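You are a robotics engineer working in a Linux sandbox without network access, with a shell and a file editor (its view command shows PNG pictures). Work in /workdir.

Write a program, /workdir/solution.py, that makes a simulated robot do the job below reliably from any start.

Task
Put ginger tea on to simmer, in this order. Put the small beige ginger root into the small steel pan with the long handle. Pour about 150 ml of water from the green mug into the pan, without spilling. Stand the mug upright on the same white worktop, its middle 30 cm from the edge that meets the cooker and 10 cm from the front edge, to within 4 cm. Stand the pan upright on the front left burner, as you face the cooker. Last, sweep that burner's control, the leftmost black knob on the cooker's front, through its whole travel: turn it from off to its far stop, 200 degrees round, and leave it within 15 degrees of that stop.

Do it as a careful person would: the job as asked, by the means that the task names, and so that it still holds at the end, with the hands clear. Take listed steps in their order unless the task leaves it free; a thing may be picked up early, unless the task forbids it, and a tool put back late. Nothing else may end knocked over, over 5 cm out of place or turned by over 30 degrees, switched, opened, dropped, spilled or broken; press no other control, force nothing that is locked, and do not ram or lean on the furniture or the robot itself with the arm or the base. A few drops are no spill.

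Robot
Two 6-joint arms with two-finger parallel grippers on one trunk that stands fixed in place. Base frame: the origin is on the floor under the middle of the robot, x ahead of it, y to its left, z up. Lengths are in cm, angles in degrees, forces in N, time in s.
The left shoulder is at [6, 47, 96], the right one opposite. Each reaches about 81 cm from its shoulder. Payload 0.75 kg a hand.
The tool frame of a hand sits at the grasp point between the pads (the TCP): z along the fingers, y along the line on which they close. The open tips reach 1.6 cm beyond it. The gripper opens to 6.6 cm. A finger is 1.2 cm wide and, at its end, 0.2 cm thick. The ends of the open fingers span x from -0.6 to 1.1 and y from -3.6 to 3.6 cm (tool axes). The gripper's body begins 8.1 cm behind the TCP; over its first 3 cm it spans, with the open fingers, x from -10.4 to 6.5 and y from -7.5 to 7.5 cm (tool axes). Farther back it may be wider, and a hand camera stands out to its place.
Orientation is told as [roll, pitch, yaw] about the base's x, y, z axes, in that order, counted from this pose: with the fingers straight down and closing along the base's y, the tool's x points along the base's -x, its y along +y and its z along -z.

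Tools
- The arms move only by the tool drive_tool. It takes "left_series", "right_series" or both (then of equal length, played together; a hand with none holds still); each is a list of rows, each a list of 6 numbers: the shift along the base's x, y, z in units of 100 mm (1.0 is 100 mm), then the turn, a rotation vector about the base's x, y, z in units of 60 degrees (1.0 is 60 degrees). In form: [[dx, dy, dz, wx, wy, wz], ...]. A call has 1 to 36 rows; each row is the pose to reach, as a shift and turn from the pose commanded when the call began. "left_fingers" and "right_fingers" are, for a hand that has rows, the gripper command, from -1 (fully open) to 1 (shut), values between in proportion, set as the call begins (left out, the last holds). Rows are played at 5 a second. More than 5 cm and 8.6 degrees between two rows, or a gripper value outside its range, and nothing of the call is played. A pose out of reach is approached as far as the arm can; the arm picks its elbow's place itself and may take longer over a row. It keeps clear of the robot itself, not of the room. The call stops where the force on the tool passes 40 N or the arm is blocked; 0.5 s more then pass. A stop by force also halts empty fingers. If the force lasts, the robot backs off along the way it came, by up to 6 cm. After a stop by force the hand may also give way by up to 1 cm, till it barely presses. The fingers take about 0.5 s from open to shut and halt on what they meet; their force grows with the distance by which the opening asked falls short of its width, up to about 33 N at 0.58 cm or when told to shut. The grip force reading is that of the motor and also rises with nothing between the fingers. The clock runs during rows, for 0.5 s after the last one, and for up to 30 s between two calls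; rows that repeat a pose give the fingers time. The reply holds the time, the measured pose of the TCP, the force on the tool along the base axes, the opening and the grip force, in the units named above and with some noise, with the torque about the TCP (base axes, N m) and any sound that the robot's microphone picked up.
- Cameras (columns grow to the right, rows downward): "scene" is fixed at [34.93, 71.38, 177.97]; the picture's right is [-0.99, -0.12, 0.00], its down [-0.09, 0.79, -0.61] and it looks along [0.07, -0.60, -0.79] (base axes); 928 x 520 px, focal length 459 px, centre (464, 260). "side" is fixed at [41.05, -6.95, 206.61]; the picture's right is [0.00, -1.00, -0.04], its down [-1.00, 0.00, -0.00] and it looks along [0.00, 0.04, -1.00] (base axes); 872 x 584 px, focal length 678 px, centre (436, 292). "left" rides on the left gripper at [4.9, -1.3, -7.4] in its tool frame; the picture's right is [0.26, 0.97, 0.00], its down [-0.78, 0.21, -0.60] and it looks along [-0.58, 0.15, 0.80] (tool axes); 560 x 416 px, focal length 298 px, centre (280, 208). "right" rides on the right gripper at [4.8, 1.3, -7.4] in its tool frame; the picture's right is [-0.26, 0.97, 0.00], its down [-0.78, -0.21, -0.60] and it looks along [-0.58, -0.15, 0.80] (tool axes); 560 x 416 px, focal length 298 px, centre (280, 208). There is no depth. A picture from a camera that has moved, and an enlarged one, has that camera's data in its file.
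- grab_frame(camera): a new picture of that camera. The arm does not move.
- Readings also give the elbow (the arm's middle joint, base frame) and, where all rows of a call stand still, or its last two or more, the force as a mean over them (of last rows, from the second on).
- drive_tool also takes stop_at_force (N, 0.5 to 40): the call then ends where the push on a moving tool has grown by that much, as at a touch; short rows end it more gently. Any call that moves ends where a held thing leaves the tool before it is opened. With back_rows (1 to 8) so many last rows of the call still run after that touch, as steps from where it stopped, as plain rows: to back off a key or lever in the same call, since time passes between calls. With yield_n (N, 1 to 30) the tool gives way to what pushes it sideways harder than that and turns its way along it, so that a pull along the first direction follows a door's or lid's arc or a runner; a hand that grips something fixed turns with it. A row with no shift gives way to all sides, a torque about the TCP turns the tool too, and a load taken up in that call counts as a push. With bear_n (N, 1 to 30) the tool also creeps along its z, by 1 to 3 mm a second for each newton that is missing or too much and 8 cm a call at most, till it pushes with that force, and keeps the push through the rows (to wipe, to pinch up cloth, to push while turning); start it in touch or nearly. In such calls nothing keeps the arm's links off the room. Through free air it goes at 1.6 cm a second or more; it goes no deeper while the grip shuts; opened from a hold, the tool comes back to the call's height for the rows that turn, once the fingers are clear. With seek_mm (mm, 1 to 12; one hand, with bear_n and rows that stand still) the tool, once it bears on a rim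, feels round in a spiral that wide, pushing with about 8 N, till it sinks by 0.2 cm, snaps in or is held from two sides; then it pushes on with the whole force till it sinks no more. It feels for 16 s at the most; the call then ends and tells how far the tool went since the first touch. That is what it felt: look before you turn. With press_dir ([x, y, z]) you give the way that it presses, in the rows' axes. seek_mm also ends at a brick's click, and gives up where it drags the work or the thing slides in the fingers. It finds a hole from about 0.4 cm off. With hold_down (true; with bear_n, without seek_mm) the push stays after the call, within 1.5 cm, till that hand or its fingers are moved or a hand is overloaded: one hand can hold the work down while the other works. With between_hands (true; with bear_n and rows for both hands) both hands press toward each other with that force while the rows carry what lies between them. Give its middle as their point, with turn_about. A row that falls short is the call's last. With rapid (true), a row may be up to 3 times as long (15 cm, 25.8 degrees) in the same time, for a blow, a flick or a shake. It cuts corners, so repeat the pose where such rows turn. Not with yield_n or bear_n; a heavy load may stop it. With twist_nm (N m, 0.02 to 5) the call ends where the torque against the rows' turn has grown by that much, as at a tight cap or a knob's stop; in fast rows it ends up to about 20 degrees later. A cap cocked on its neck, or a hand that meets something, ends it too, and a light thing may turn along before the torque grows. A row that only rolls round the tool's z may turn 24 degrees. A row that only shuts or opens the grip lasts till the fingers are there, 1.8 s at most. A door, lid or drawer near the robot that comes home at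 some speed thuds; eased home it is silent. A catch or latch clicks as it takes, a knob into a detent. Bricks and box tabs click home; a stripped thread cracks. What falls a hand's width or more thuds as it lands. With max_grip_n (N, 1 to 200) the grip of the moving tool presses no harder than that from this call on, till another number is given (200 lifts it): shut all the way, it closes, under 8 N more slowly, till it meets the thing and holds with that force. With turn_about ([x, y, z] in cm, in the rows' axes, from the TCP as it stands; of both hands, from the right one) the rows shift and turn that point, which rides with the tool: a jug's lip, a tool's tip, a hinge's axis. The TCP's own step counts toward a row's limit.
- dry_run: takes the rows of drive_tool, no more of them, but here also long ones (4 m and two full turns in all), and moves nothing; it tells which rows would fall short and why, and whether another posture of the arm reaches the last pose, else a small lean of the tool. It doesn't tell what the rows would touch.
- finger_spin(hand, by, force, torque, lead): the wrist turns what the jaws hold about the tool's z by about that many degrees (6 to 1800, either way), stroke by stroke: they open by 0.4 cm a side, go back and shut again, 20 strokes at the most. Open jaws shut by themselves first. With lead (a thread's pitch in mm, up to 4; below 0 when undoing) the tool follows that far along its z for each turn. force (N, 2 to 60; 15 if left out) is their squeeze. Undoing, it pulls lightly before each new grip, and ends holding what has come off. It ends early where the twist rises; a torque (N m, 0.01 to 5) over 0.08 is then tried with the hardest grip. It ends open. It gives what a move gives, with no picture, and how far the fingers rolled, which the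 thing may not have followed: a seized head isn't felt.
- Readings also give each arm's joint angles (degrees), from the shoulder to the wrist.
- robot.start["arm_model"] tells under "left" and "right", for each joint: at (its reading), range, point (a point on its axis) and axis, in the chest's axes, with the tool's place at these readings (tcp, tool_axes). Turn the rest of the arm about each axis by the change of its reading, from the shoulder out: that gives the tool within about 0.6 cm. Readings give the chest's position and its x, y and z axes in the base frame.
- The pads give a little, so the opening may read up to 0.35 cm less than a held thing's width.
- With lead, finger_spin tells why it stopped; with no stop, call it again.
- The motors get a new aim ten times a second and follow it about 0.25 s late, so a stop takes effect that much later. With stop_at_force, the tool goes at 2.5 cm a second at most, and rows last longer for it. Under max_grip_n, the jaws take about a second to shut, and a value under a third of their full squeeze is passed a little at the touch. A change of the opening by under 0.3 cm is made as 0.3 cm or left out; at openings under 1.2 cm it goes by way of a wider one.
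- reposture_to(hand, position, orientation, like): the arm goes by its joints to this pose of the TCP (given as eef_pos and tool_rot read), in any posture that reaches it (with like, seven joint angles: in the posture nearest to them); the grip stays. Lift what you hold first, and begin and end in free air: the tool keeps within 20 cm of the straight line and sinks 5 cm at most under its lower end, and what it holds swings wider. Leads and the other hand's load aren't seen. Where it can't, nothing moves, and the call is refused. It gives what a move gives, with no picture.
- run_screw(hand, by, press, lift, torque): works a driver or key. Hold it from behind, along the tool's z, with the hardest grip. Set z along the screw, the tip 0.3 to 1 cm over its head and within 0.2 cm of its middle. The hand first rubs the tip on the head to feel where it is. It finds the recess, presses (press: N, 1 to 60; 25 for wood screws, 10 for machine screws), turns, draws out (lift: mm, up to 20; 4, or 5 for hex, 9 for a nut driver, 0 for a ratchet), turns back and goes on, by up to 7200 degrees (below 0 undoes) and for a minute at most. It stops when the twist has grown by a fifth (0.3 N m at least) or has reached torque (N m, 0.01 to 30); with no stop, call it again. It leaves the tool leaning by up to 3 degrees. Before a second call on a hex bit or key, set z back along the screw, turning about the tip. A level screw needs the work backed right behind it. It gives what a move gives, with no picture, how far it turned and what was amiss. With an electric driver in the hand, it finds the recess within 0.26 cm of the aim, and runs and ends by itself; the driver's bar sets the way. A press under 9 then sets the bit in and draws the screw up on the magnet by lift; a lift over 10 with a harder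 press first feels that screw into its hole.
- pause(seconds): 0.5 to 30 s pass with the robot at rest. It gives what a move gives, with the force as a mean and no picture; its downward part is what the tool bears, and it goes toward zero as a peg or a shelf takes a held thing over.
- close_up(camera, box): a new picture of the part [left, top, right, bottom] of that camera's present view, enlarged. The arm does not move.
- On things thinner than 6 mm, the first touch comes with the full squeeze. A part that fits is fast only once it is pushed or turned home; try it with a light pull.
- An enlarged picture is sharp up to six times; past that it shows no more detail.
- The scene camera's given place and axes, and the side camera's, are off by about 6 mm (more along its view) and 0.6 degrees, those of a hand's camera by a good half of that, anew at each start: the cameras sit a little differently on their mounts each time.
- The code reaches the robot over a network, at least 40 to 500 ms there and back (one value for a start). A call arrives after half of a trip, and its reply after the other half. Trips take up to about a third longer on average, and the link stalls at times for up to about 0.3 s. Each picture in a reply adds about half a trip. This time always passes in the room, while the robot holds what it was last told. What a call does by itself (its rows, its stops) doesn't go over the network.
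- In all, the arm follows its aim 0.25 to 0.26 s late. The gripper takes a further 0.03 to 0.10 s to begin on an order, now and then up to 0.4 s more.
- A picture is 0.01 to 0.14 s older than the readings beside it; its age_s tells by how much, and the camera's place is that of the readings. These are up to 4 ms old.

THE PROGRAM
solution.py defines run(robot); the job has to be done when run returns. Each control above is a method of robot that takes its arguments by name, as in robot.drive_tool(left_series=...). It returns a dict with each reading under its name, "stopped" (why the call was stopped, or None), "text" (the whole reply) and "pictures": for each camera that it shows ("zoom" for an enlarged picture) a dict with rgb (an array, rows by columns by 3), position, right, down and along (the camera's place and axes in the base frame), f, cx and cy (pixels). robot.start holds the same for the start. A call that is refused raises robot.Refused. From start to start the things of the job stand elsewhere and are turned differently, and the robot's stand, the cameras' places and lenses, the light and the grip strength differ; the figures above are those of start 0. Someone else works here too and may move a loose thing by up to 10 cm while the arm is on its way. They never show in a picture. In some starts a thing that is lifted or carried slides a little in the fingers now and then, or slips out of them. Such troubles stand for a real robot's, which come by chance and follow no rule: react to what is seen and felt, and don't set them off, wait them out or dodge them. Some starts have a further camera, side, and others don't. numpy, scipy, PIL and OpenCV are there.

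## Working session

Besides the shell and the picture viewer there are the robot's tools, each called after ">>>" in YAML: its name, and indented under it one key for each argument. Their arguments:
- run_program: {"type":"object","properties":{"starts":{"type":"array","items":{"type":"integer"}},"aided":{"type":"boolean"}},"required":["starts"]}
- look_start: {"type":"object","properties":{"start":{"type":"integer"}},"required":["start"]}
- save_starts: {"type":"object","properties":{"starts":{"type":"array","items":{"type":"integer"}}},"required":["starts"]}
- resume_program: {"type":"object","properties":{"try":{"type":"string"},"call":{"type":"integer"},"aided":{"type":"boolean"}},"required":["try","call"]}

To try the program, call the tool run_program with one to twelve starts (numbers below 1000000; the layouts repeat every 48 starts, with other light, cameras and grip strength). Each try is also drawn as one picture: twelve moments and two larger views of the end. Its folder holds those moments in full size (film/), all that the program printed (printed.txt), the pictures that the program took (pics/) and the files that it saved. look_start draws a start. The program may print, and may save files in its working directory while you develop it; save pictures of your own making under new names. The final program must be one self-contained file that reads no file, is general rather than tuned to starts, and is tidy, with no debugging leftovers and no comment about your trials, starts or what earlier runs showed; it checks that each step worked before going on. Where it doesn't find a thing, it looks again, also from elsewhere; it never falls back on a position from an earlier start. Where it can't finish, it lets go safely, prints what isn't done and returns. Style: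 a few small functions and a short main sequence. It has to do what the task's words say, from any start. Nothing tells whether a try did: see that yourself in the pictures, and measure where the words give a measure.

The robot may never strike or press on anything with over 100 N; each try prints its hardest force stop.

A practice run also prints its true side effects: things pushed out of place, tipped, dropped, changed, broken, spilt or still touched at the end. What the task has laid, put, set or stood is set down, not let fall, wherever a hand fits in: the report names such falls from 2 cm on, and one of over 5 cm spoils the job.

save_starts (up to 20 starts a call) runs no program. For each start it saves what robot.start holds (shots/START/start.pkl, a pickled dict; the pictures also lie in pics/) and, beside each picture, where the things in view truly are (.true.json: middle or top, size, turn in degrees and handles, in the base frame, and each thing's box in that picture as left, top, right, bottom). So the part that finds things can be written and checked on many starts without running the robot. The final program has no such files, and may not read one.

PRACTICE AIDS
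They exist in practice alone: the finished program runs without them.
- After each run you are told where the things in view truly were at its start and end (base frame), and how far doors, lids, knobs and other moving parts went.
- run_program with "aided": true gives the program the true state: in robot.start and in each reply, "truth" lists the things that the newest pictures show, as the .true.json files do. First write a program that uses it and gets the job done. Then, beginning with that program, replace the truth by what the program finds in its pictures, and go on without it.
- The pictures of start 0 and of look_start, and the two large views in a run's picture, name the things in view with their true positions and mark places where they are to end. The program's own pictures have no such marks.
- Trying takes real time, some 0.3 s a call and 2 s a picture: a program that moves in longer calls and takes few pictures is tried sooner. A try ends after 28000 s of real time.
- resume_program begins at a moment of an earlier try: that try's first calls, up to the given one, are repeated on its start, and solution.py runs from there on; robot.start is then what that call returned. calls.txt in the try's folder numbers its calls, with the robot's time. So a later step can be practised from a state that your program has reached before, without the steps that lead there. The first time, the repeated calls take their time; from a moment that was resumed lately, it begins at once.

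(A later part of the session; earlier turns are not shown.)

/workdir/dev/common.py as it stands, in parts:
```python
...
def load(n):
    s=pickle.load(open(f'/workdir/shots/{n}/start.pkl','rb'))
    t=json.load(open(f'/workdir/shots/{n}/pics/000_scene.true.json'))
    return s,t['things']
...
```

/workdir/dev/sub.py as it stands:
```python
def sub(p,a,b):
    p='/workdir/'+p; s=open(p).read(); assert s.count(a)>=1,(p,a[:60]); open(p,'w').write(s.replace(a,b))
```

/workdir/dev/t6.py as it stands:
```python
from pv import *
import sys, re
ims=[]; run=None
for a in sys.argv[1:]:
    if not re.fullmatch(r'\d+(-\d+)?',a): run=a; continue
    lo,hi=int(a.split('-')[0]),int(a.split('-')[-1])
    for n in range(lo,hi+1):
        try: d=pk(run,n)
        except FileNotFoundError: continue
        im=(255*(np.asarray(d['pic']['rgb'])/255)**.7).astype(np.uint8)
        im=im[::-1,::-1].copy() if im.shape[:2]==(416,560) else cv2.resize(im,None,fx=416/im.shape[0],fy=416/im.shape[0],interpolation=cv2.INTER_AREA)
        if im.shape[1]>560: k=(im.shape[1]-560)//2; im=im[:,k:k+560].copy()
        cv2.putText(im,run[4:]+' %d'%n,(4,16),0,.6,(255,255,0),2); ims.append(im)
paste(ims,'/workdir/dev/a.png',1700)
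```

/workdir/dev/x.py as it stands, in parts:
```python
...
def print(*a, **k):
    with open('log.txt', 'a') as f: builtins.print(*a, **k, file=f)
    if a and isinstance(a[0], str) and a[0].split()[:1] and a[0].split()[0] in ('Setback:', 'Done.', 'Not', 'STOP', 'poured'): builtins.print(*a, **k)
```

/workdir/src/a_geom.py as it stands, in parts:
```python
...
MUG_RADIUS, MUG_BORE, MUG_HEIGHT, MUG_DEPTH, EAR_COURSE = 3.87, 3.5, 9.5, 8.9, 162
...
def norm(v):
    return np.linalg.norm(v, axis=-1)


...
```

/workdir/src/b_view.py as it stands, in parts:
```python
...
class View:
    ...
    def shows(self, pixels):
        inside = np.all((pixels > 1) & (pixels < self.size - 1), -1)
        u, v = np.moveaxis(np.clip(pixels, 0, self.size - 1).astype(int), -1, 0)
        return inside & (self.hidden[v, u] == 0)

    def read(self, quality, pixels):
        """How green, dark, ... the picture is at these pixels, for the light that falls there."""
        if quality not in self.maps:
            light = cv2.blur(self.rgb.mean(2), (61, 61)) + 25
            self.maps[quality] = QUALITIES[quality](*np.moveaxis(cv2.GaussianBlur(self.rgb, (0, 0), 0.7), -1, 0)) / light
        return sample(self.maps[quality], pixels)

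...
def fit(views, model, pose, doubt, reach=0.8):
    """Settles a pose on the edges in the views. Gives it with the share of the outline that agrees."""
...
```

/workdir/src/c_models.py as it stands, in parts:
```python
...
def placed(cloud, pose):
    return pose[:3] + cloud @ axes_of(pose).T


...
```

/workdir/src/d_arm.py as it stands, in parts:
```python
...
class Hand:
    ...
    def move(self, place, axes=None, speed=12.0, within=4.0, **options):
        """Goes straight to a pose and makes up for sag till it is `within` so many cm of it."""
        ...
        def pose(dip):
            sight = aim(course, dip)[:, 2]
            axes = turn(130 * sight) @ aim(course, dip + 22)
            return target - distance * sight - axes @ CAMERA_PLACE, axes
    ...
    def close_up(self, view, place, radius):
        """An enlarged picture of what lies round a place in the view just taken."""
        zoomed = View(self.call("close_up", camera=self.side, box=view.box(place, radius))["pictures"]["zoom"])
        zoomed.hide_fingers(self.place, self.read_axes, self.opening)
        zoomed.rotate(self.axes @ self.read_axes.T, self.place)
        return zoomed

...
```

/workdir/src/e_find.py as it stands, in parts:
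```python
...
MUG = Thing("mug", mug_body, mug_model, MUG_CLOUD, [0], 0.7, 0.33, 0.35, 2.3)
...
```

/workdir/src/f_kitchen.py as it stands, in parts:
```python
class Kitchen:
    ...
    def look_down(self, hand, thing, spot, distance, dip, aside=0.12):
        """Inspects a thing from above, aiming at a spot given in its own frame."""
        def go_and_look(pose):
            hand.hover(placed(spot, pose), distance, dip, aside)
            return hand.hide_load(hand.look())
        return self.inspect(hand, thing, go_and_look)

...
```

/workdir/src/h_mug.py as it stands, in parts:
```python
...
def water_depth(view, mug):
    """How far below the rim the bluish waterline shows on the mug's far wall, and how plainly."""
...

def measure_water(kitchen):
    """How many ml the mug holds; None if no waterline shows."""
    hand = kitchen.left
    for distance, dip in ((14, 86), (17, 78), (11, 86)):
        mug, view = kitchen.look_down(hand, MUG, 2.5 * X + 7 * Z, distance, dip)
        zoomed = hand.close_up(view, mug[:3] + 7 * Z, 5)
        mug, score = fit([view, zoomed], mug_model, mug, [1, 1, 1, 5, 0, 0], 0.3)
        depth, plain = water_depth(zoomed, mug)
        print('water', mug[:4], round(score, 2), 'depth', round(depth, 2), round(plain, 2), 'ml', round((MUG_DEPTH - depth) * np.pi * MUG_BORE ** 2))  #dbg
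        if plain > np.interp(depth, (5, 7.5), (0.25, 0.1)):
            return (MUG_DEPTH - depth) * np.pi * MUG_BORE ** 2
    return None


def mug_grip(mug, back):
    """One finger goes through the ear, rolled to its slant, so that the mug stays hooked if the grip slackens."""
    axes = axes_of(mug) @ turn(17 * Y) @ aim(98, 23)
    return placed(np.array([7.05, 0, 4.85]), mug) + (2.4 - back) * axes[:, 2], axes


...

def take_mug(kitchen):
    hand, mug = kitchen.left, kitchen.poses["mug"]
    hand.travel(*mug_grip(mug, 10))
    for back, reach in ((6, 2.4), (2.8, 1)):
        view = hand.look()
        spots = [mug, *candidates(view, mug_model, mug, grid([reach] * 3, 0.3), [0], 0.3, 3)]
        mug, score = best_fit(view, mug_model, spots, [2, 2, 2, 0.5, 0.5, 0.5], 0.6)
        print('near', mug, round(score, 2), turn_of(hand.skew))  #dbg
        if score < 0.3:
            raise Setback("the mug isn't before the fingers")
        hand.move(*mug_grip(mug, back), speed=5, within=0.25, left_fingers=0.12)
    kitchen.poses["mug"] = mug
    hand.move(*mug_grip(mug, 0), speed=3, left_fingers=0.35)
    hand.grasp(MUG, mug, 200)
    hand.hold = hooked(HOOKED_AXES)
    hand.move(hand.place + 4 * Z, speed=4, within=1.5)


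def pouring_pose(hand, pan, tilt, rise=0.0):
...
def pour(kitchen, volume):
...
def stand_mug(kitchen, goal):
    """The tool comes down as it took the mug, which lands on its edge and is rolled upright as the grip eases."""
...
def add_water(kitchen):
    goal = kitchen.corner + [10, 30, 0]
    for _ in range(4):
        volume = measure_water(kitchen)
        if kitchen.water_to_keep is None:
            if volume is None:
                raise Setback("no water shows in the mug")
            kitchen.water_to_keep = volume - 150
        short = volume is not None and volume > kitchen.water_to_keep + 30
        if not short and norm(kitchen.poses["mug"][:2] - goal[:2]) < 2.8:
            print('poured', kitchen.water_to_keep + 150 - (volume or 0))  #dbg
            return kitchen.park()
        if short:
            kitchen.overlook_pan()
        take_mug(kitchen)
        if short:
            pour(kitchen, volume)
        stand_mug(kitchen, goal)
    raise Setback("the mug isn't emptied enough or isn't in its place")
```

>>> run_program:
  starts: [59,60,93,84,86,6]
  aided: true

```text
start 59: the program ran to its end; ended at 171 s after 107 calls; force stops 0; side effects: none; picture: runs/056_start59/film.png
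truly, at the start (base frame, cm): ginger root middle [34.2, 7.7, 92.4], turned -93.0 degrees; milk pan middle [51.9, 11.9, 96.3], turned -125.0 degrees; mug middle [38.4, 22.9, 96.1], turned 150.0 degrees; left worktop top [44.0, 33.0, 91.4], turned -90.0 degrees; front left ring top [46.5, -16.5, 94.6], turned -90.0 degrees; front left knob middle [26.8, -12.9, 85.3], turned to 0.0 degrees (shut 0.0, open 200.0); burner cap middle [46.5, -57.5, 92.7], turned -90.0 degrees; back right knob middle [26.8, -50.0, 85.3], turned to 0.0 degrees (shut 0.0, open 200.0); front right knob middle [26.8, -61.1, 85.3], turned to 0.0 degrees (shut 0.0, open 200.0); right hob grate middle [58.2, -54.6, 92.7], turned -90.0 degrees; back left knob middle [26.8, -24.0, 85.3], turned to 0.0 degrees (shut 0.0, open 200.0); burner cap middle [46.5, -16.5, 92.7], turned -90.0 degrees; pink gerbera middle [71.2, 8.6, 115.6], turned -90.0 degrees; left hob grate middle [58.2, -19.4, 92.7], turned -90.0 degrees; apple middle [65.5, 25.2, 97.5], turned -104.0 degrees; pink gerbera middle [71.4, 13.8, 115.3], turned -90.0 degrees
truly, at the end (base frame, cm): ginger root middle [34.2, 7.7, 92.4], turned -93.0 degrees; milk pan middle [51.9, 11.9, 96.3], turned -125.0 degrees; mug middle [39.9, 31.5, 96.1], turned 168.0 degrees; left worktop top [44.0, 33.0, 91.4], turned -90.0 degrees; front left ring top [46.5, -16.5, 94.6], turned -90.0 degrees; front left knob middle [26.8, -12.9, 85.3], turned to 0.0 degrees (shut 0.0, open 200.0); back right knob middle [26.8, -50.0, 85.3], turned to 0.0 degrees (shut 0.0, open 200.0); burner cap middle [46.5, -57.5, 92.7], turned -90.0 degrees; front right knob middle [26.8, -61.1, 85.3], turned to 0.0 degrees (shut 0.0, open 200.0); right hob grate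 middle [58.2, -54.6, 92.7], turned -90.0 degrees; back left knob middle [26.8, -24.0, 85.3], turned to 0.0 degrees (shut 0.0, open 200.0); orange middle [64.9, 39.8, 98.0], turned -54.0 degrees; burner cap middle [46.5, -16.5, 92.7], turned -90.0 degrees
truly, parts that move: front left knob turns from 0 (shut) to 200 (open) degrees: 0 at the start, 0 to 0 on the way, 0 at the end; back right knob turns from 0 (shut) to 200 (open) degrees: 0 at the start, 0 to 0 on the way, 0 at the end; front right knob turns from 0 (shut) to 200 (open) degrees: 0 at the start, 0 to 0 on the way, 0 at the end; back left knob turns from 0 (shut) to 200 (open) degrees: 0 at the start, 0 to 0 on the way, 0 at the end; utensil drawer slides from 0 (shut) to 400 (open) mm: 0 at the start, 0 to 0 on the way, 0 at the end
21 86 [ 0.3  0.3 -0.3 -0.4] 0.4 0.47 ml 210 [-2. -1.  0.]
18 86 [ 0.3  0.2 -0.3 -0.2] 0.38 0.46 ml 210 [-2. -1.  0.]
21 76 [ 0.4  0.1 -0.5 -0.3] 0.37 0.48 ml 211 [-2. -1.  1.]
14 87 [ 0.3  0.3 -0.3 -0.4] 0.37 0.46 ml 208 [-2. -1.  1.]
21 81 [ 0.9  0.  -0.5 -0.1] 0.33 0.31 ml 46 [-2. -2.  1.]
18 88 [ 0.2  0.4 -0.3  0.3] 0.37 0.28 ml 47 [-3. -0.  0.]
21 76 [ 0.5  0.1 -0.6 -0.1] 0.41 0.06 ml 49 [-3. -1.  1.]
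14 85 [ 0.   0.1 -0.2  5.2] 0.33 0.25 ml 31 [-1. -1. -5.]
poured 163.07811115243777

start 60: the program ran to its end; ended at 167 s after 106 calls; force stops 0; side effects: none; picture: runs/056_start60/film.png
truly, at the start (base frame, cm): ginger root middle [33.8, 6.8, 92.4], turned 82.0 degrees; milk pan middle [51.9, 11.9, 96.3], turned -125.0 degrees; mug middle [38.4, 22.9, 96.1], turned 150.0 degrees; left worktop top [44.0, 33.0, 91.4], turned -90.0 degrees; front left ring top [46.5, -16.5, 94.6], turned -90.0 degrees; front left knob middle [26.8, -12.9, 85.3], turned to 0.0 degrees (shut 0.0, open 200.0); burner cap middle [46.5, -57.5, 92.7], turned -90.0 degrees; back right knob middle [26.8, -50.0, 85.3], turned to 0.0 degrees (shut 0.0, open 200.0); front right knob middle [26.8, -61.1, 85.3], turned to 0.0 degrees (shut 0.0, open 200.0); right hob grate middle [58.2, -54.6, 92.7], turned -90.0 degrees; back left knob middle [26.8, -24.0, 85.3], turned to 0.0 degrees (shut 0.0, open 200.0); burner cap middle [46.5, -16.5, 92.7], turned -90.0 degrees; left hob grate middle [58.2, -19.4, 92.7], turned -90.0 degrees; pink gerbera middle [71.2, 8.6, 115.6], turned -90.0 degrees; apple middle [65.5, 25.2, 97.5], turned -104.0 degrees
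truly, at the end (base frame, cm): ginger root middle [33.8, 6.8, 92.4], turned 82.0 degrees; milk pan middle [51.9, 11.9, 96.3], turned -125.0 degrees; mug middle [40.6, 31.2, 96.1], turned 165.0 degrees; left worktop top [44.0, 33.0, 91.4], turned -90.0 degrees; front left ring top [46.5, -16.5, 94.6], turned -90.0 degrees; front left knob middle [26.8, -12.9, 85.3], turned to 0.0 degrees (shut 0.0, open 200.0); back right knob middle [26.8, -50.0, 85.3], turned to 0.0 degrees (shut 0.0, open 200.0); burner cap middle [46.5, -57.5, 92.7], turned -90.0 degrees; front right knob middle [26.8, -61.1, 85.3], turned to 0.0 degrees (shut 0.0, open 200.0); right hob grate middle [58.2, -54.6, 92.7], turned -90.0 degrees; back left knob middle [26.8, -24.0, 85.3], turned to 0.0 degrees (shut 0.0, open 200.0); orange middle [64.9, 39.8, 98.0], turned -54.0 degrees; burner cap middle [46.5, -16.5, 92.7], turned -90.0 degrees
truly, parts that move: front left knob turns from 0 (shut) to 200 (open) degrees: 0 at the start, 0 to 0 on the way, 0 at the end; back right knob turns from 0 (shut) to 200 (open) degrees: 0 at the start, 0 to 0 on the way, 0 at the end; front right knob turns from 0 (shut) to 200 (open) degrees: 0 at the start, 0 to 0 on the way, 0 at the end; back left knob turns from 0 (shut) to 200 (open) degrees: 0 at the start, 0 to 0 on the way, 0 at the end; utensil drawer slides from 0 (shut) to 400 (open) mm: 0 at the start, 0 to 0 on the way, 0 at the end
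21 86 [-0.  -0.4 -0.1  0.1] 0.36 0.41 ml 211 [-0.  1. -0.]
18 86 [-0.  -0.3  0.  -0.2] 0.36 0.42 ml 207 [-0.  1. -0.]
21 76 [ 0.2 -0.7 -0.5 -0.9] 0.38 0.42 ml 219 [-0.  1. -0.]
14 86 [-0.1 -0.4  0.  -0.6] 0.37 0.41 ml 207 [-0.  1.  0.]
21 88 [-0.  -0.2 -0.2  0.5] 0.36 0.28 ml 50 [-1.  1. -0.]
18 82 [ 1.1 -2.2 -1.3 -2.8] 0.24 0.26 ml 85 [ 3. -2. -0.]
21 79 [ 0.  -0.3 -0.2 -0.3] 0.37 0.09 ml 25 [-1.  1. -0.]
14 84 [ 0.7 -0.5  0.   0.4] 0.28 0.23 ml 55 [-1. -1. -0.]
poured 156.3433219013047

start 93: the program ran to its end; ended at 137 s after 103 calls; force stops 0; side effects: none; picture: runs/056_start93/film.png
truly, at the start (base frame, cm): ginger root middle [34.6, -0.6, 92.4], turned 88.0 degrees; milk pan middle [51.9, 1.9, 96.3], turned -125.0 degrees; mug middle [38.4, 12.9, 96.1], turned 150.0 degrees; left worktop top [44.0, 23.0, 91.4], turned -90.0 degrees; front left ring top [46.5, -26.5, 94.6], turned -90.0 degrees; front left knob middle [26.8, -22.9, 85.3], turned to 0.0 degrees (shut 0.0, open 200.0); back left knob middle [26.8, -34.0, 85.3], turned to 0.0 degrees (shut 0.0, open 200.0); back right knob middle [26.8, -60.0, 85.3], turned to 0.0 degrees (shut 0.0, open 200.0); burner cap middle [46.5, -26.5, 92.7], turned -90.0 degrees; burner cap middle [46.5, -67.5, 92.7], turned -90.0 degrees; left hob grate middle [58.2, -29.4, 92.7], turned -90.0 degrees; right hob grate middle [58.2, -64.6, 92.7], turned -90.0 degrees; front right knob middle [26.8, -71.1, 85.3], turned to 0.0 degrees (shut 0.0, open 200.0); orange middle [64.9, 29.8, 98.0], turned -54.0 degrees; orange middle [70.2, 35.9, 99.2], turned -110.0 degrees
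truly, at the end (base frame, cm): ginger root middle [34.6, -0.6, 92.4], turned 88.0 degrees; milk pan middle [51.9, 1.9, 96.3], turned -125.0 degrees; mug middle [39.0, 22.4, 96.1], turned 155.0 degrees; left worktop top [44.0, 23.0, 91.4], turned -90.0 degrees; front left ring top [46.5, -26.5, 94.6], turned -90.0 degrees; front left knob middle [26.8, -22.9, 85.3], turned to 0.0 degrees (shut 0.0, open 200.0); back right knob middle [26.8, -60.0, 85.3], turned to 0.0 degrees (shut 0.0, open 200.0); back left knob middle [26.8, -34.0, 85.3], turned to 0.0 degrees (shut 0.0, open 200.0); burner cap middle [46.5, -67.5, 92.7], turned -90.0 degrees; burner cap middle [46.5, -26.5, 92.7], turned -90.0 degrees; front right knob middle [26.8, -71.1, 85.3], turned to 0.0 degrees (shut 0.0, open 200.0); right hob grate middle [58.2, -64.6, 92.7], turned -90.0 degrees; left hob grate middle [58.2, -29.4, 92.7], turned -90.0 degrees; orange middle [64.9, 29.8, 98.0], turned -54.0 degrees
truly, parts that move: front left knob turns from 0 (shut) to 200 (open) degrees: 0 at the start, 0 to 0 on the way, 0 at the end; back left knob turns from 0 (shut) to 200 (open) degrees: 0 at the start, 0 to 0 on the way, 0 at the end; back right knob turns from 0 (shut) to 200 (open) degrees: 0 at the start, 0 to 0 on the way, 0 at the end; front right knob turns from 0 (shut) to 200 (open) degrees: 0 at the start, 0 to 0 on the way, 0 at the end; utensil drawer slides from 0 (shut) to 400 (open) mm: 0 at the start, 0 to 0 on the way, 0 at the end
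21 84 [-0.9  0.3  0.  -0.3] 0.4 0.43 ml 199 [-3.  0.  1.]
18 86 [-0.8  0.2  0.1 -0.4] 0.4 0.43 ml 198 [-3.  0.  1.]
21 76 [-0.9  0.1 -0.4  0.8] 0.43 0.43 ml 206 [-3.  0.  2.]
14 86 [-0.9  0.3  0.2 -0.4] 0.39 0.42 ml 198 [-3.  0.  1.]
21 81 [-0.9  0.1 -0.1 -0.4] 0.34 0.26 ml 23 [-3. -0.  1.]
18 86 [-1.   0.   0.1 -0.4] 0.35 0.22 ml 50 [-3.  0.  1.]
21 76 [-1.  -0.1 -0.4 -0.5] 0.41 0.2 ml 45 [-3.  0.  2.]
14 87 [-1.  -0.1  0.2 -0.4] 0.35 0.15 ml 50 [-3.  0.  2.]
poured 151.05170177541436

start 84: the program ran to its end; ended at 156 s after 103 calls; force stops 0; side effects: none; picture: runs/056_start84/film.png
truly, at the start (base frame, cm): ginger root middle [43.8, -1.8, 92.4], turned -97.0 degrees; milk pan middle [61.9, 1.9, 96.3], turned -125.0 degrees; mug middle [48.4, 12.9, 96.1], turned 150.0 degrees; left worktop top [54.0, 23.0, 91.4], turned -90.0 degrees; front left ring top [56.5, -26.5, 94.6], turned -90.0 degrees; front left knob middle [36.8, -22.9, 85.3], turned to 0.0 degrees (shut 0.0, open 200.0); back left knob middle [36.8, -34.0, 85.3], turned to 0.0 degrees (shut 0.0, open 200.0); back right knob middle [36.8, -60.0, 85.3], turned to 0.0 degrees (shut 0.0, open 200.0); front right knob middle [36.8, -71.1, 85.3], turned to 0.0 degrees (shut 0.0, open 200.0); burner cap middle [56.5, -26.5, 92.7], turned -90.0 degrees; burner cap middle [56.5, -67.5, 92.7], turned -90.0 degrees
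truly, at the end (base frame, cm): ginger root middle [43.8, -1.8, 92.4], turned -97.0 degrees; milk pan middle [61.9, 1.9, 96.3], turned -125.0 degrees; mug middle [50.6, 22.0, 96.1], turned 162.0 degrees; left worktop top [54.0, 23.0, 91.4], turned -90.0 degrees; front left ring top [56.5, -26.5, 94.6], turned -90.0 degrees; front left knob middle [36.8, -22.9, 85.3], turned to 0.0 degrees (shut 0.0, open 200.0); back left knob middle [36.8, -34.0, 85.3], turned to 0.0 degrees (shut 0.0, open 200.0); back right knob middle [36.8, -60.0, 85.3], turned to 0.0 degrees (shut 0.0, open 200.0); front right knob middle [36.8, -71.1, 85.3], turned to 0.0 degrees (shut 0.0, open 200.0); burner cap middle [56.5, -26.5, 92.7], turned -90.0 degrees; burner cap middle [56.5, -67.5, 92.7], turned -90.0 degrees
truly, parts that move: front left knob turns from 0 (shut) to 200 (open) degrees: 0 at the start, 0 to 0 on the way, 0 at the end; back left knob turns from 0 (shut) to 200 (open) degrees: 0 at the start, 0 to 0 on the way, 0 at the end; back right knob turns from 0 (shut) to 200 (open) degrees: 0 at the start, 0 to 0 on the way, 0 at the end; front right knob turns from 0 (shut) to 200 (open) degrees: 0 at the start, 0 to 0 on the way, 0 at the end; utensil drawer slides from 0 (shut) to 400 (open) mm: 0 at the start, 0 to 0 on the way, 0 at the end
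21 74 [-0.   0.1 -0.2 -0.8] 0.36 0.42 ml 215 [-0. -2. -5.]
18 77 [-0.2  0.2  0.1 -0.9] 0.39 0.45 ml 207 [ 0. -2. -5.]
21 74 [-0.   0.  -0.2 -1. ] 0.36 0.43 ml 213 [ 0. -2. -5.]
14 80 [-0.2  0.2  0.2 -0.5] 0.38 0.43 ml 207 [ 0. -2. -5.]
21 74 [-0.2  0.  -0.1 -0.8] 0.39 0.1 ml 67 [ 0. -2. -5.]
18 81 [-0.3  0.   0.1 -0.7] 0.39 0.12 ml 59 [ 0. -2. -5.]
21 76 [-0.2  0.1 -0.1 -0.8] 0.39 0.1 ml 57 [-0. -2. -5.]
14 84 [-0.3  0.1  0.2 -0.4] 0.39 0.16 ml 63 [-0. -2. -5.]
poured 149.1274762750906

start 86: the program ran to its end; ended at 184 s after 113 calls; force stops 0; side effects: none; picture: runs/056_start86/film.png
truly, at the start (base frame, cm): ginger root middle [38.5, 11.1, 92.4], turned 111.0 degrees; milk pan middle [56.9, 16.9, 96.3], turned -125.0 degrees; mug middle [43.4, 27.9, 96.1], turned 150.0 degrees; left worktop top [49.0, 38.0, 91.4], turned -90.0 degrees; front left ring top [51.5, -11.5, 94.6], turned -90.0 degrees; front left knob middle [31.8, -7.9, 85.3], turned to 0.0 degrees (shut 0.0, open 200.0); back right knob middle [31.8, -45.0, 85.3], turned to 0.0 degrees (shut 0.0, open 200.0); front right knob middle [31.8, -56.1, 85.3], turned to 0.0 degrees (shut 0.0, open 200.0); burner cap middle [51.5, -52.5, 92.7], turned -90.0 degrees; right hob grate middle [63.2, -49.6, 92.7], turned -90.0 degrees; back left knob middle [31.8, -19.0, 85.3], turned to 0.0 degrees (shut 0.0, open 200.0)
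truly, at the end (base frame, cm): ginger root middle [38.5, 11.1, 92.4], turned 111.0 degrees; milk pan middle [56.9, 16.9, 96.3], turned -125.0 degrees; mug middle [48.2, 36.2, 96.1], turned 170.0 degrees; left worktop top [49.0, 38.0, 91.4], turned -90.0 degrees; front left ring top [51.5, -11.5, 94.6], turned -90.0 degrees; front left knob middle [31.8, -7.9, 85.3], turned to 0.0 degrees (shut 0.0, open 200.0); back right knob middle [31.8, -45.0, 85.3], turned to 0.0 degrees (shut 0.0, open 200.0); front right knob middle [31.8, -56.1, 85.3], turned to 0.0 degrees (shut 0.0, open 200.0); burner cap middle [51.5, -52.5, 92.7], turned -90.0 degrees; right hob grate middle [63.2, -49.6, 92.7], turned -90.0 degrees; back left knob middle [31.8, -19.0, 85.3], turned to 0.0 degrees (shut 0.0, open 200.0)
truly, parts that move: front left knob turns from 0 (shut) to 200 (open) degrees: 0 at the start, 0 to 0 on the way, 0 at the end; back right knob turns from 0 (shut) to 200 (open) degrees: 0 at the start, 0 to 0 on the way, 0 at the end; front right knob turns from 0 (shut) to 200 (open) degrees: 0 at the start, 0 to 0 on the way, 0 at the end; back left knob turns from 0 (shut) to 200 (open) degrees: 0 at the start, 0 to 0 on the way, 0 at the end; utensil drawer slides from 0 (shut) to 400 (open) mm: 0 at the start, 0 to 0 on the way, 0 at the end
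21 86 [ 0.8 -0.2 -0.2 -0.3] 0.36 0.44 ml 206 [ 6.  0. -5.]
18 86 [ 0.9 -0.2 -0.2 -0.4] 0.35 0.45 ml 208 [ 6.  1. -6.]
21 76 [ 1.1 -0.  -0.3 -0.5] 0.4 0.42 ml 216 [ 6.  1. -7.]
14 86 [ 0.9 -0.1 -0.1 -0.3] 0.35 0.45 ml 207 [ 6.  1. -6.]
21 77 [ 0.8 -0.1 -1.4 -0.5] 0.41 0.27 ml 75 [ 6.  0. -5.]
18 87 [ 0.4  0.2 -0.2 -1.5] 0.44 0.2 ml 54 [ 6.  1. -5.]
21 75 [ 1.   0.2 -0.4 -0.9] 0.37 0.08 ml 196 [ 6.  1. -7.]
14 88 [ 0.   0.2 -0.2 -3. ] 0.34 0.2 ml 57 [ 6.  3. -4.]
poured 141.43057427379563

start 6: the program ran to its end; ended at 160 s after 109 calls; force stops 0; side effects: none; picture: runs/056_start6/film.png
truly, at the start (base frame, cm): ginger root middle [34.6, -10.2, 92.4], turned 92.0 degrees; milk pan middle [51.9, -8.2, 96.3], turned -125.0 degrees; mug middle [38.4, 2.9, 96.1], turned 150.0 degrees; left worktop top [44.0, 13.0, 91.4], turned -90.0 degrees; front left ring top [46.5, -36.5, 94.6], turned -90.0 degrees; front left knob middle [26.8, -32.9, 85.3], turned to 0.0 degrees (shut 0.0, open 200.0); burner cap middle [46.5, -36.5, 92.7], turned -90.0 degrees; pink gerbera middle [71.2, -11.4, 115.6], turned -90.0 degrees; back left knob middle [26.8, -44.0, 85.3], turned to 0.0 degrees (shut 0.0, open 200.0)
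truly, at the end (base frame, cm): ginger root middle [34.6, -10.2, 92.4], turned 92.0 degrees; milk pan middle [51.9, -8.2, 96.3], turned -125.0 degrees; mug middle [38.7, 12.6, 96.1], turned 151.0 degrees; left worktop top [44.0, 13.0, 91.4], turned -90.0 degrees; front left ring top [46.5, -36.5, 94.6], turned -90.0 degrees; front left knob middle [26.8, -32.9, 85.3], turned to 0.0 degrees (shut 0.0, open 200.0); back left knob middle [26.8, -44.0, 85.3], turned to 0.0 degrees (shut 0.0, open 200.0); burner cap middle [46.5, -36.5, 92.7], turned -90.0 degrees; left hob grate middle [58.1, -39.4, 92.7], turned -90.0 degrees; back right knob middle [26.8, -70.0, 85.3], turned to 0.0 degrees (shut 0.0, open 200.0); burner cap middle [46.5, -77.5, 92.7], turned -90.0 degrees
truly, parts that move: front left knob turns from 0 (shut) to 200 (open) degrees: 0 at the start, 0 to 0 on the way, 0 at the end; back left knob turns from 0 (shut) to 200 (open) degrees: 0 at the start, 0 to 0 on the way, 0 at the end; back right knob turns from 0 (shut) to 200 (open) degrees: 0 at the start, 0 to 0 on the way, 0 at the end; utensil drawer slides from 0 (shut) to 400 (open) mm: 0 at the start, 0 to 0 on the way, 0 at the end
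21 74 [-0.2  0.5 -0.4  1.1] 0.38 0.38 ml 213 [-5. -1. -0.]
18 78 [-0.2  0.5 -0.3  0.9] 0.35 0.41 ml 216 [-5. -1. -0.]
21 73 [-0.1  0.4 -0.5  0.8] 0.39 0.4 ml 216 [-5. -1.  0.]
14 80 [-0.2  0.5  0.2  0.7] 0.37 0.4 ml 204 [-5. -1. -0.]
21 70 [-0.5  0.6 -0.2 12.2] 0.41 0.16 ml 63 [-4. -2.  0.]
18 87 [-0.3  0.6  0.1  0. ] 0.36 0.19 ml 66 [-5. -1. -1.]
21 77 [-0.4  0.6 -0.4  0.8] 0.46 0.19 ml 71 [-5. -1.  0.]
14 85 [-0.3  0.2  0.2 -0.3] 0.35 0.14 ml 63 [-4. -2. -0.]
poured 149.1274762750906
```

```bash
cd /workdir/runs; for d in 056_*; do echo $d; grep -E "^(corner|inspect mug|near|rolled|over|further|\[)" $d/log.txt | cut -c1-150 | sed -n '1p;5,13p'; done
```

```text
056_start59
corner [(array([31.69,  1.25]), 0.96), (array([31.56,  1.54]), 0.85)] [-2.18 -0.78  0.83]
inspect mug [ 40.38  22.2   91.   149.67] 0.42 [-2.44 -0.66  0.68]
near [ 40.66  21.44  92.61 149.7   -0.06  -0.06] 0.59 [2.53 2.19 0.63]
near [ 40.83  21.58  92.6  149.72  -0.09  -0.14] 0.46 [2.69 2.17 1.01]
over [ 0.12 -0.09  1.64] [ 1.4 -1.1  3.1]
further [-0.12 -0.03 -0.28] [ 2.6 -1.   1.8]
[-0.14 -0.76  1.27] ('true', 10, 91.1)
rolled [-0.01 -0.13  0.07] ('true', 0, 91.4)
inspect mug [ 42.59  31.12  91.2  167.38] 0.37 [-2.21 -1.93  0.77]
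inspect mug [ 41.99  31.5   90.86 168.33] 0.46 [-2.83 -0.27  0.28]
056_start6
corner [(array([ 31.4 , -18.18]), 0.93), (array([ 31.16, -18.07]), 0.92)] [-4.36 -1.49  1.53]
inspect mug [ 39.87   2.38  91.29 150.65] 0.41 [-4.57 -1.48 -0.12]
near [ 41.36   2.12  93.05 150.69  -0.05  -0.08] 0.66 [3.66 3.84 1.4 ]
near [ 41.69   2.38  93.08 150.7   -0.06  -0.13] 0.51 [4.02 3.37 1.34]
over [0.13 0.1  1.63] [1.6 0.1 3.2]
further [ 0.03 -0.05 -0.28] [2.4 0.3 3. ]
[-0.58 -0.43  0.9 ] ('true', 8, 91.2)
rolled [-0.28 -0.17  0.16] ('true', 0, 91.4)
inspect mug [ 39.92  12.22  91.1  163.03] 0.51 [-4.47 -1.92  0.12]
inspect mug [ 40.1   12.29  91.14 150.91] 0.43 [-4.67 -1.33 -0.99]
056_start60
corner [(array([31.86,  0.81]), 0.96), (array([31.18,  0.68]), 0.87)] [-0.52  1.34 -0.19]
inspect mug [ 39.97  21.59  91.27 149.48] 0.42 [-0.25  1.23  0.06]
near [ 39.56  21.69  91.37 149.48  -0.04  -0.01] 0.54 [ 1.87 -0.75 -0.16]
near [ 39.77  21.79  91.39 149.52  -0.05  -0.08] 0.51 [ 0.6  -1.07 -0.62]
over [ 0.3  -0.07  1.73] [3.4 0.6 2.9]
further [-0.07 -0.04 -0.23] [3.2 0.3 3. ]
[-0.33 -0.78  1.17] ('true', 8, 91.7)
rolled [-0.15 -0.14  0.  ] ('true', 0, 91.4)
inspect mug [ 42.49  30.55  90.88 165.2 ] 0.46 [-0.57  1.4  -0.11]
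inspect mug [ 43.53  28.59  90.18 162.5 ] 0.32 [ 2.89 -2.13 -0.26]
056_start84
corner [(array([41.35, -8.66]), 0.91), (array([41.22, -8.59]), 0.86)] [ 0.12 -2.   -4.82]
inspect mug [ 49.87  12.07  91.44 149.72] 0.43 [ 0.07 -1.78 -4.79]
near [ 49.86  12.21  91.73 149.72  -0.06  -0.07] 0.58 [-0.85  1.12 -4.6 ]
near [ 49.83  12.16  91.65 149.73  -0.07  -0.12] 0.52 [-0.16  0.95 -4.87]
over [ 0.28 -0.06  1.85] [3.4 0.8 1.9]
further [ 0.01 -0.02 -0.27] [ 3.9 -0.4  2.3]
[-0.28 -0.66  1.14] ('true', 8, 91.7)
rolled [-0.1  -0.25  0.26] ('true', 0, 91.4)
inspect mug [ 52.26  21.41  91.16 161.49] 0.51 [ 0.04 -1.73 -4.73]
inspect mug [ 52.2   21.42  91.31 161.44] 0.48 [ 0.   -1.68 -4.77]
056_start86
corner [(array([36.32, 30.06]), 0.52), (array([36.98,  6.8 ]), 0.97)] [ 6.06  1.59 -6.81]
inspect mug [ 46.24  26.9   90.92 149.78] 0.47 [ 5.99  1.06 -6.54]
inspect mug [ 45.97  26.88  91.04 149.82] 0.41 [ 6.24  0.66 -6.43]
near [ 43.15  25.31  90.19 149.82  -0.01   0.05] 0.61 [-7.19 -2.52 -5.22]
near [ 43.19  25.78  90.13 149.85  -0.04  -0.02] 0.46 [-7.31 -3.37 -6.13]
over [0.03 0.03 1.54] [3.2 1.  2.8]
further [-0.07  0.03 -0.38] [3.8 0.6 3.4]
[ 0.39 -0.86  2.04] ('true', 6, 92.6)
rolled [ 0.1  -0.42  0.37] ('true', 0, 91.4)
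inspect mug [ 50.84  35.73  90.   169.56] 0.5 [ 5.82  0.08 -4.55]
056_start93
corner [(array([31.56, -8.43]), 0.82), (array([30.49, -8.39]), 0.86)] [-3.01  0.06  1.51]
inspect mug [ 39.21  12.18  91.3  149.47] 0.46 [-3.21  0.13  1.32]
near [ 41.61  12.92  92.15 149.55  -0.04  -0.05] 0.42 [-0.14  0.04 -0.04]
near [ 41.03  12.42  91.87 149.58  -0.07  -0.19] 0.48 [4.05 1.91 2.44]
over [-0.06  0.03  1.56] [1.8 1.  3. ]
further [ 0.02  0.03 -0.26] [ 3.1 -0.3  2.8]
[-0.36 -0.45  0.84] ('true', 6, 91.3)
rolled [-0.12 -0.09  0.02] ('true', 0, 91.4)
inspect mug [ 39.83  21.67  91.09 154.59] 0.44 [-3.06 -0.16  0.63]
inspect mug [ 39.8   21.6   91.13 154.63] 0.45 [-3.19  0.19  1.11]
```

```bash
cd /workdir/dev; cat > ed.py <<'EOF'
from sub import sub
s=open('../src/h_mug.py').read()
i=s.index('def measure_water'); j=s.index('def mug_grip')
s=s[:i]+'''def measure_water(kitchen):
    """How many ml the mug holds, by three looks; None if no waterline shows. Notes the mug's best pose."""
    hand, volumes, fits = kitchen.left, [], []
    for distance in (21, 17, 14):
        mug, view = kitchen.look_down(hand, MUG, 2.5 * X + 7 * Z, distance, 86)
        zoomed = hand.close_up(view, mug[:3] + 7 * Z, 5)
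        mug, score = fit([view, zoomed], mug_model, mug, [1, 1, 1, 5, 0, 0], 0.3)
        fits.append((mug, score))
        depth, plain = water_depth(zoomed, mug)
        print('water', mug[:4], round(score, 2), 'depth', round(depth, 2), round(plain, 2), 'ml', round((MUG_DEPTH - depth) * np.pi * MUG_BORE ** 2))  #dbg
        if score > 0.27 and plain > np.interp(depth, (5, 7.5), (0.25, 0.1)):
            volumes.append((MUG_DEPTH - depth) * np.pi * MUG_BORE ** 2)
    kitchen.poses["mug"] = max(fits, key=lambda found: found[1])[0]
    return np.median(volumes) if volumes else None


'''+s[j:]
open('../src/h_mug.py','w').write(s)
sub('src/h_mug.py', '''def take_mug(kitchen):
    hand, mug = kitchen.left, kitchen.poses["mug"]
''', '''def take_mug(kitchen):
    """Gives how far the arm's readings in this posture are off those with which it looks from above."""
    hand, mug = kitchen.left, kitchen.poses["mug"]
''')
sub('src/h_mug.py', '''    kitchen.poses["mug"] = mug
    hand.move(*mug_grip(mug, 0)''', '''    shift, kitchen.poses["mug"] = mug[:3] - kitchen.poses["mug"][:3], mug
    hand.move(*mug_grip(mug, 0)''')
sub('src/h_mug.py', '''    hand.move(hand.place + 4 * Z, speed=4, within=1.5)
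''', '''    hand.move(hand.place + 4 * Z, speed=4, within=1.5)
    return shift
''')
sub('src/h_mug.py', '''norm(kitchen.poses["mug"][:2] - goal[:2]) < 2.8:''', '''norm(placed(0.9 * X, kitchen.poses["mug"])[:2] - goal[:2]) < 2.3:''')
sub('src/h_mug.py', '''        take_mug(kitchen)
        if short:
            pour(kitchen, volume)
        stand_mug(kitchen, goal)''', '''        shift = take_mug(kitchen)
        if short:
            pour(kitchen, volume)
        stand_mug(kitchen, goal + shift)''')
EOF
python3 ed.py
cd ../runs; grep -n -B6 -A6 "Setback" 049_start79/log.txt | cut -c1-170 | head -40; grep -n -B5 -A5 "STOP" 049_start78/log.txt | cut -c1-170 | head -30
```

```text
1-locate [('ginger', array([38.22, 11.1 , 91.4 , 85.85]), 0.59), ('mug', array([ 44.67,  27.47,  91.4 , 150.66]), 0.52), ('pan', array([  61.38,   23.39,   91.4 , -125.08
2-inspect ginger [38.68 10.88 91.17 84.14] 0.66 [ 4.33 -0.03 -1.44]
3-near [38.77 11.   91.12 84.98] 0.64 [ 2.57 -3.53 -2.15]
4-at ginger [-0.16  0.07 -0.35] [-0.4  0.  -3.6]
5-gripped [-0.12  0.03 -0.24] 2.62
6-inspect pan [  61.32   23.12   92.15 -125.08] 0.24 [ 3.12  0.15 -0.53]
7:Setback: the pan doesn't show from near by
8-over [ 0.05 -0.22  1.96] [ 2.1 -2.3  6.7]
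9-further [ 0.   -0.06 -0.15] [ 3.8 -5.1  9.8]
10-locate [('mug', array([ 44.66,  27.56,  91.4 , 150.6 ]), 0.52), ('pan', array([  61.37,   23.48,   91.4 , -125.05]), 0.61)]
11-inspect pan [  61.07   22.96   92.11 -125.05] 0.58 [ 3.88  0.33 -0.68]
12-ginger area 0.0
13-locate [('ginger', array([38.07, 10.83, 91.4 , 85.74]), 0.5)]
42-over [0.06 0.11 1.79] [ 0.6 -2.4  1.8]
43-further [ 0.1  -0.08  0.18] [ 1.3 -0.4  3.9]
44-down 
45-inspect pan [  55.92  -26.24   95.75 -125.  ] 0.54 [-0.69  2.41 -4.49]
46-off burner [0.39 0.11 1.15]
47:STOP stopped in row 2 (right hand): the force on the tool passed its limit at 40
48-knob [-0.39  1.98 -0.39] 0.99 angle -0.4 0.95 None
49-knob [-0.36 -0.31 -0.41] 0.94 angle 0.4 0.87 None
50-at [-1.89 -0.18  0.18] [-7.9 -7.2  5.3]
51-turned 42 3.33 [-1.57  0.44  0.45] [ 2.1 -4.2  1.4]
52-knob [ 0.07 -0.01  0.42] 0.93 angle 46.6 0.93 None
53-at [-1.69  0.4   1.15] [-8.7 -5.1  3.2]
54:STOP stopped in row 5 (right hand): the held thing left the tool; the commanded 
55-turned 42 3.8 [-1.2   0.64  1.72] [ 3.9 -6.9  3.6]
56-knob [ 0.03  0.1  -0.14] 0.93 angle 81.5 0.79 None
57-at [-2.13 -0.26  0.16] [-7.5 -7.3  2.2]
58-turned 42 3.96 [-1.42  0.49  0.59] [8.6 1.  0.3]
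59-knob [-0.05 -0.09 -0.17] 0.96 angle 122.4 0.81 None
60-at [-1.81  0.13  0.31] [-8.8 -5.8  6.7]
61-turned 42 3.48 [-1.39  0.51  0.52] [ 2.4 -2.2  0. ]
62-knob [-0.04  0.03 -0.11] 0.94 angle 165.7 0.88 None
63-at [-1.77 -0.09  0.32] [-8.5 -6.1  4.5]
64:STOP stopped in row 7 (right hand): the held thing left the tool; the commanded 
65-turned 42 3.26 [-1.76  0.42  0.55] [-0.2 -6.7  1.8]
66-knob [-0.02 -0.05 -0.13] 0.91 angle 200.1 0.82 None
67-at [-1.89  0.06  0.27] [-6.8 -6.7  3.6]
68-turned 12 3.42 [-1.93  0.65  0.37] [-2.2 -4.1  2.6]
69-knob [-0.02  0.12 -0.18] 0.87 angle 199.4 0.88 None
```

```bash
cd /workdir/runs; ls 049_start79/*.pkl | head -12 | xargs -n1 basename | tr '\n' ' '; echo; ls 049_start78/*.pkl | tail -14 | xargs -n1 basename | tr '\n' ' '; grep -n "reposture\|grab" 049_start78/calls.txt | tail -14 | tr '\n' ' '; python3 - <<'EOF'
import pickle,glob
for f in sorted(glob.glob('/workdir/runs/049_start78/p*.pkl'))[-9:-5]:
    d=pickle.load(open(f,'rb')); s=d['state']; print(f[-8:],s['t'],s['right_eef_pos'],s['right_tool_rot'],s['right_joint angles'],s['right_wrist_force'])
EOF
cd ../dev; python3 t6.py 049_start79 10-32
```

```text
p003.pkl p004.pkl p005.pkl p006.pkl p009.pkl p013.pkl p026.pkl p039.pkl p040.pkl p043.pkl p046.pkl p047.pkl 
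p088.pkl p089.pkl p096.pkl p099.pkl p103.pkl p124.pkl p133.pkl p136.pkl p146.pkl p156.pkl p166.pkl p176.pkl p186.pkl p196.pkl 99:99 145.4 s grab_frame 103:103 152.3 s grab_frame 122:122 191.2 s reposture_to 124:124 192.4 s grab_frame 125:125 194.9 s reposture_to 133:133 204.2 s grab_frame 136:136 207.4 s grab_frame 146:146 224.9 s grab_frame 156:156 240.9 s grab_frame 166:166 258.5 s grab_frame 176:176 276.5 s grab_frame 186:186 294.3 s grab_frame 196:196 309.5 s grab_frame 202:202 320.8 s reposture_to p124.pkl 192.2 [45.73, -27.48, 117.26] [0.4, -15.6, 18.7] [27.0, 10.9, 0.0, 55.3, -1.8, 98.4, 7.7] [-4.9, -2.7, -3.2]
p133.pkl 204.0 [31.73, -23.89, 85.41] [2.7, -44.7, -4.8] [63.4, 7.9, 0.0, 139.7, -78.9, 40.3, 134.3] [-17.8, 1.7, 1.4]
p136.pkl 207.2 [32.1, -22.04, 85.26] [25.6, -38.3, -18.1] [57.7, 5.4, 0.0, 144.2, -105.7, 26.9, 165.1] [6.7, 8.1, -7.6]
p146.pkl 224.8 [31.45, -22.18, 84.99] [24.4, -39.6, -18.0] [60.0, 6.1, 0.0, 144.7, -103.5, 29.7, 164.7] [3.2, 9.7, -7.1]
```

View /workdir/dev/a.png

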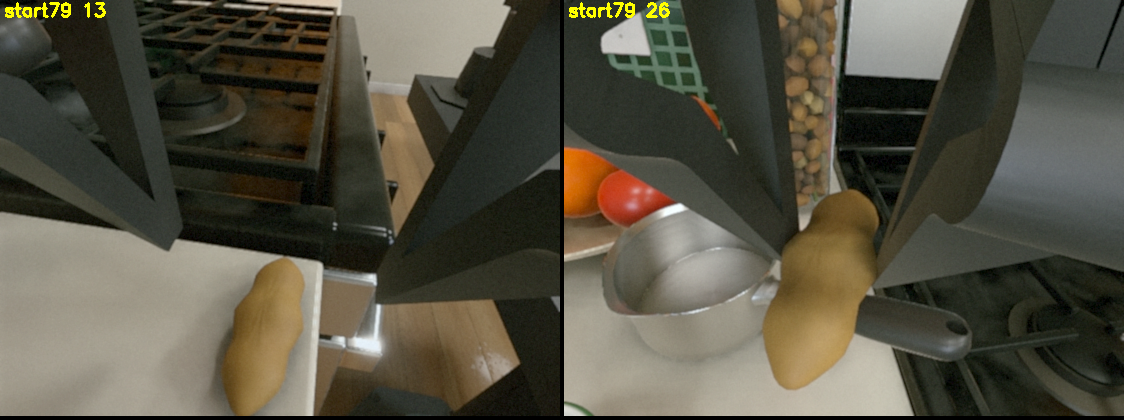

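```bash
cd /workdir/runs; for d in 046_* 049_*; do f=$d/log.txt; echo -n "${d#*_}: "; grep -E "^(inspect|handle \[|near|locate)" $f | python3 -c "
import sys,re
out=[]
for l in sys.stdin:
    if l.startswith('locate'): out.append('L('+','.join(re.findall(r'\]\), ([\d.]+)\)',l))+')'); continue
    m=re.match(r'(\w+) (\w+ )?\[.*?\] ([\d.]+)',l); out.append((m.group(1)[0]+(m.group(2) or ' ')[0]).strip()+m.group(3)[1:])
print(' '.join(out))"; done; sed -n 122,137p 049_start78/calls.txt | tr '\n' ' '
```

```text
start10: start17: start22: start24: start27: start29: start46: start9: start59: start60: start68: start73: start78: start79: start84: start85: start86: L(0.19,0.15,0.13) L(0.15,0.19,0.13) L(0.2,0.07,0.24) L(0.0,0.04,0.16) L(0.19,0.06,0.07) L(0.21,0.14,0.17) L(0.16,0.13,0.12) L(0.18,0.11,0.21) L(0.0,0.03,0.16) L(0.09,0.06,0.08) L(0.42,0.52,0.55) L(0.61) ig.68 n.61 ip.48 ip.59 im.43 ip.65 n.62 n.45 im.42 im.33 n.53 n.43 im.36 n.41 n.24 L(0.22,0.53) L(0.44) im.34 n.45 n.39 L(0.26,0.54) L(0.46) im.32 n.46 n.23 L(0.25,0.53) L(0.42) im.36 n.47 n.19
start87: start92: start93: 122 191.2 s reposture_to 123 192.2 s drive_tool 124 192.4 s grab_frame 125 194.9 s reposture_to 126 197.6 s drive_tool 127 198.6 s drive_tool 128 199.7 s drive_tool 129 200.7 s drive_tool 130 201.9 s drive_tool 131 203.0 s drive_tool 132 204.0 s drive_tool 133 204.2 s grab_frame 134 206.2 s drive_tool 135 207.2 s drive_tool 136 207.4 s grab_frame 137 208.9 s drive_tool Traceback (most recent call last):
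  File "<string>", line 6, in <module>
    m=re.match(r'(\w+) (\w+ )?\[.*?\] ([\d.]+)',l); out.append((m.group(1)[0]+(m.group(2) or ' ')[0]).strip()+m.group(3)[1:])
                                                                ^^^^^^^
AttributeError: 'NoneType' object has no attribute 'group'
Traceback (most recent call last):
  File "<string>", line 6, in <module>
    m=re.match(r'(\w+) (\w+ )?\[.*?\] ([\d.]+)',l); out.append((m.group(1)[0]+(m.group(2) or ' ')[0]).strip()+m.group(3)[1:])
                                                                ^^^^^^^
AttributeError: 'NoneType' object has no attribute 'group'
Traceback (most recent call last):
  File "<string>", line 6, in <module>
    m=re.match(r'(\w+) (\w+ )?\[.*?\] ([\d.]+)',l); out.append((m.group(1)[0]+(m.group(2) or ' ')[0]).strip()+m.group(3)[1:])
                                                                ^^^^^^^
AttributeError: 'NoneType' object has no attribute 'group'
Traceback (most recent call last):
  File "<string>", line 6, in <module>
    m=re.match(r'(\w+) (\w+ )?\[.*?\] ([\d.]+)',l); out.append((m.group(1)[0]+(m.group(2) or ' ')[0]).strip()+m.group(3)[1:])
                                                                ^^^^^^^
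AttributeError: 'NoneType' object has no attribute 'group'
Traceback (most recent call last):
  File "<string>", line 6, in <module>
    m=re.match(r'(\w+) (\w+ )?\[.*?\] ([\d.]+)',l); out.append((m.group(1)[0]+(m.group(2) or ' ')[0]).strip()+m.group(3)[1:])
                                                                ^^^^^^^
AttributeError: 'NoneType' object has no attribute 'group'
Traceback (most recent call last):
  File "<string>", line 6, in <module>
    m=re.match(r'(\w+) (\w+ )?\[.*?\] ([\d.]+)',l); out.append((m.group(1)[0]+(m.group(2) or ' ')[0]).strip()+m.group(3)[1:])
                                                                ^^^^^^^
AttributeError: 'NoneType' object has no attribute 'group'
Traceback (most recent call last):
  File "<string>", line 6, in <module>
    m=re.match(r'(\w+) (\w+ )?\[.*?\] ([\d.]+)',l); out.append((m.group(1)[0]+(m.group(2) or ' ')[0]).strip()+m.group(3)[1:])
                                                                ^^^^^^^
AttributeError: 'NoneType' object has no attribute 'group'
Traceback (most recent call last):
  File "<string>", line 6, in <module>
    m=re.match(r'(\w+) (\w+ )?\[.*?\] ([\d.]+)',l); out.append((m.group(1)[0]+(m.group(2) or ' ')[0]).strip()+m.group(3)[1:])
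                                                                ^^^^^^^
AttributeError: 'NoneType' object has no attribute 'group'
Traceback (most recent call last):
  File "<string>", line 6, in <module>
    m=re.match(r'(\w+) (\w+ )?\[.*?\] ([\d.]+)',l); out.append((m.group(1)[0]+(m.group(2) or ' ')[0]).strip()+m.group(3)[1:])
                                                                ^^^^^^^
AttributeError: 'NoneType' object has no attribute 'group'
Traceback (most recent call last):
  File "<string>", line 6, in <module>
    m=re.match(r'(\w+) (\w+ )?\[.*?\] ([\d.]+)',l); out.append((m.group(1)[0]+(m.group(2) or ' ')[0]).strip()+m.group(3)[1:])
                                                                ^^^^^^^
AttributeError: 'NoneType' object has no attribute 'group'
Traceback (most recent call last):
  File "<string>", line 6, in <module>
    m=re.match(r'(\w+) (\w+ )?\[.*?\] ([\d.]+)',l); out.append((m.group(1)[0]+(m.group(2) or ' ')[0]).strip()+m.group(3)[1:])
                                                                ^^^^^^^
AttributeError: 'NoneType' object has no attribute 'group'
Traceback (most recent call last):
  File "<string>", line 6, in <module>
    m=re.match(r'(\w+) (\w+ )?\[.*?\] ([\d.]+)',l); out.append((m.group(1)[0]+(m.group(2) or ' ')[0]).strip()+m.group(3)[1:])
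                                                                ^^^^^^^
AttributeError: 'NoneType' object has no attribute 'group'
Traceback (most recent call last):
  File "<string>", line 6, in <module>
    m=re.match(r'(\w+) (\w+ )?\[.*?\] ([\d.]+)',l); out.append((m.group(1)[0]+(m.group(2) or ' ')[0]).strip()+m.group(3)[1:])
                                                                ^^^^^^^
AttributeError: 'NoneType' object has no attribute 'group'
Traceback (most recent call last):
  File "<string>", line 6, in <module>
    m=re.match(r'(\w+) (\w+ )?\[.*?\] ([\d.]+)',l); out.append((m.group(1)[0]+(m.group(2) or ' ')[0]).strip()+m.group(3)[1:])
                                                                ^^^^^^^
AttributeError: 'NoneType' object has no attribute 'group'
Traceback (most recent call last):
  File "<string>", line 6, in <module>
    m=re.match(r'(\w+) (\w+ )?\[.*?\] ([\d.]+)',l); out.append((m.group(1)[0]+(m.group(2) or ' ')[0]).strip()+m.group(3)[1:])
                                                                ^^^^^^^
AttributeError: 'NoneType' object has no attribute 'group'
Traceback (most recent call last):
  File "<string>", line 6, in <module>
    m=re.match(r'(\w+) (\w+ )?\[.*?\] ([\d.]+)',l); out.append((m.group(1)[0]+(m.group(2) or ' ')[0]).strip()+m.group(3)[1:])
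                                                                ^^^^^^^
AttributeError: 'NoneType' object has no attribute 'group'
Traceback (most recent call last):
  File "<string>", line 6, in <module>
    m=re.match(r'(\w+) (\w+ )?\[.*?\] ([\d.]+)',l); out.append((m.group(1)[0]+(m.group(2) or ' ')[0]).strip()+m.group(3)[1:])
                                                                ^^^^^^^
AttributeError: 'NoneType' object has no attribute 'group'
Traceback (most recent call last):
  File "<string>", line 6, in <module>
    m=re.match(r'(\w+) (\w+ )?\[.*?\] ([\d.]+)',l); out.append((m.group(1)[0]+(m.group(2) or ' ')[0]).strip()+m.group(3)[1:])
                                                                ^^^^^^^
AttributeError: 'NoneType' object has no attribute 'group'
Traceback (most recent call last):
  File "<string>", line 6, in <module>
    m=re.match(r'(\w+) (\w+ )?\[.*?\] ([\d.]+)',l); out.append((m.group(1)[0]+(m.group(2) or ' ')[0]).strip()+m.group(3)[1:])
                                                                ^^^^^^^
AttributeError: 'NoneType' object has no attribute 'group'
```

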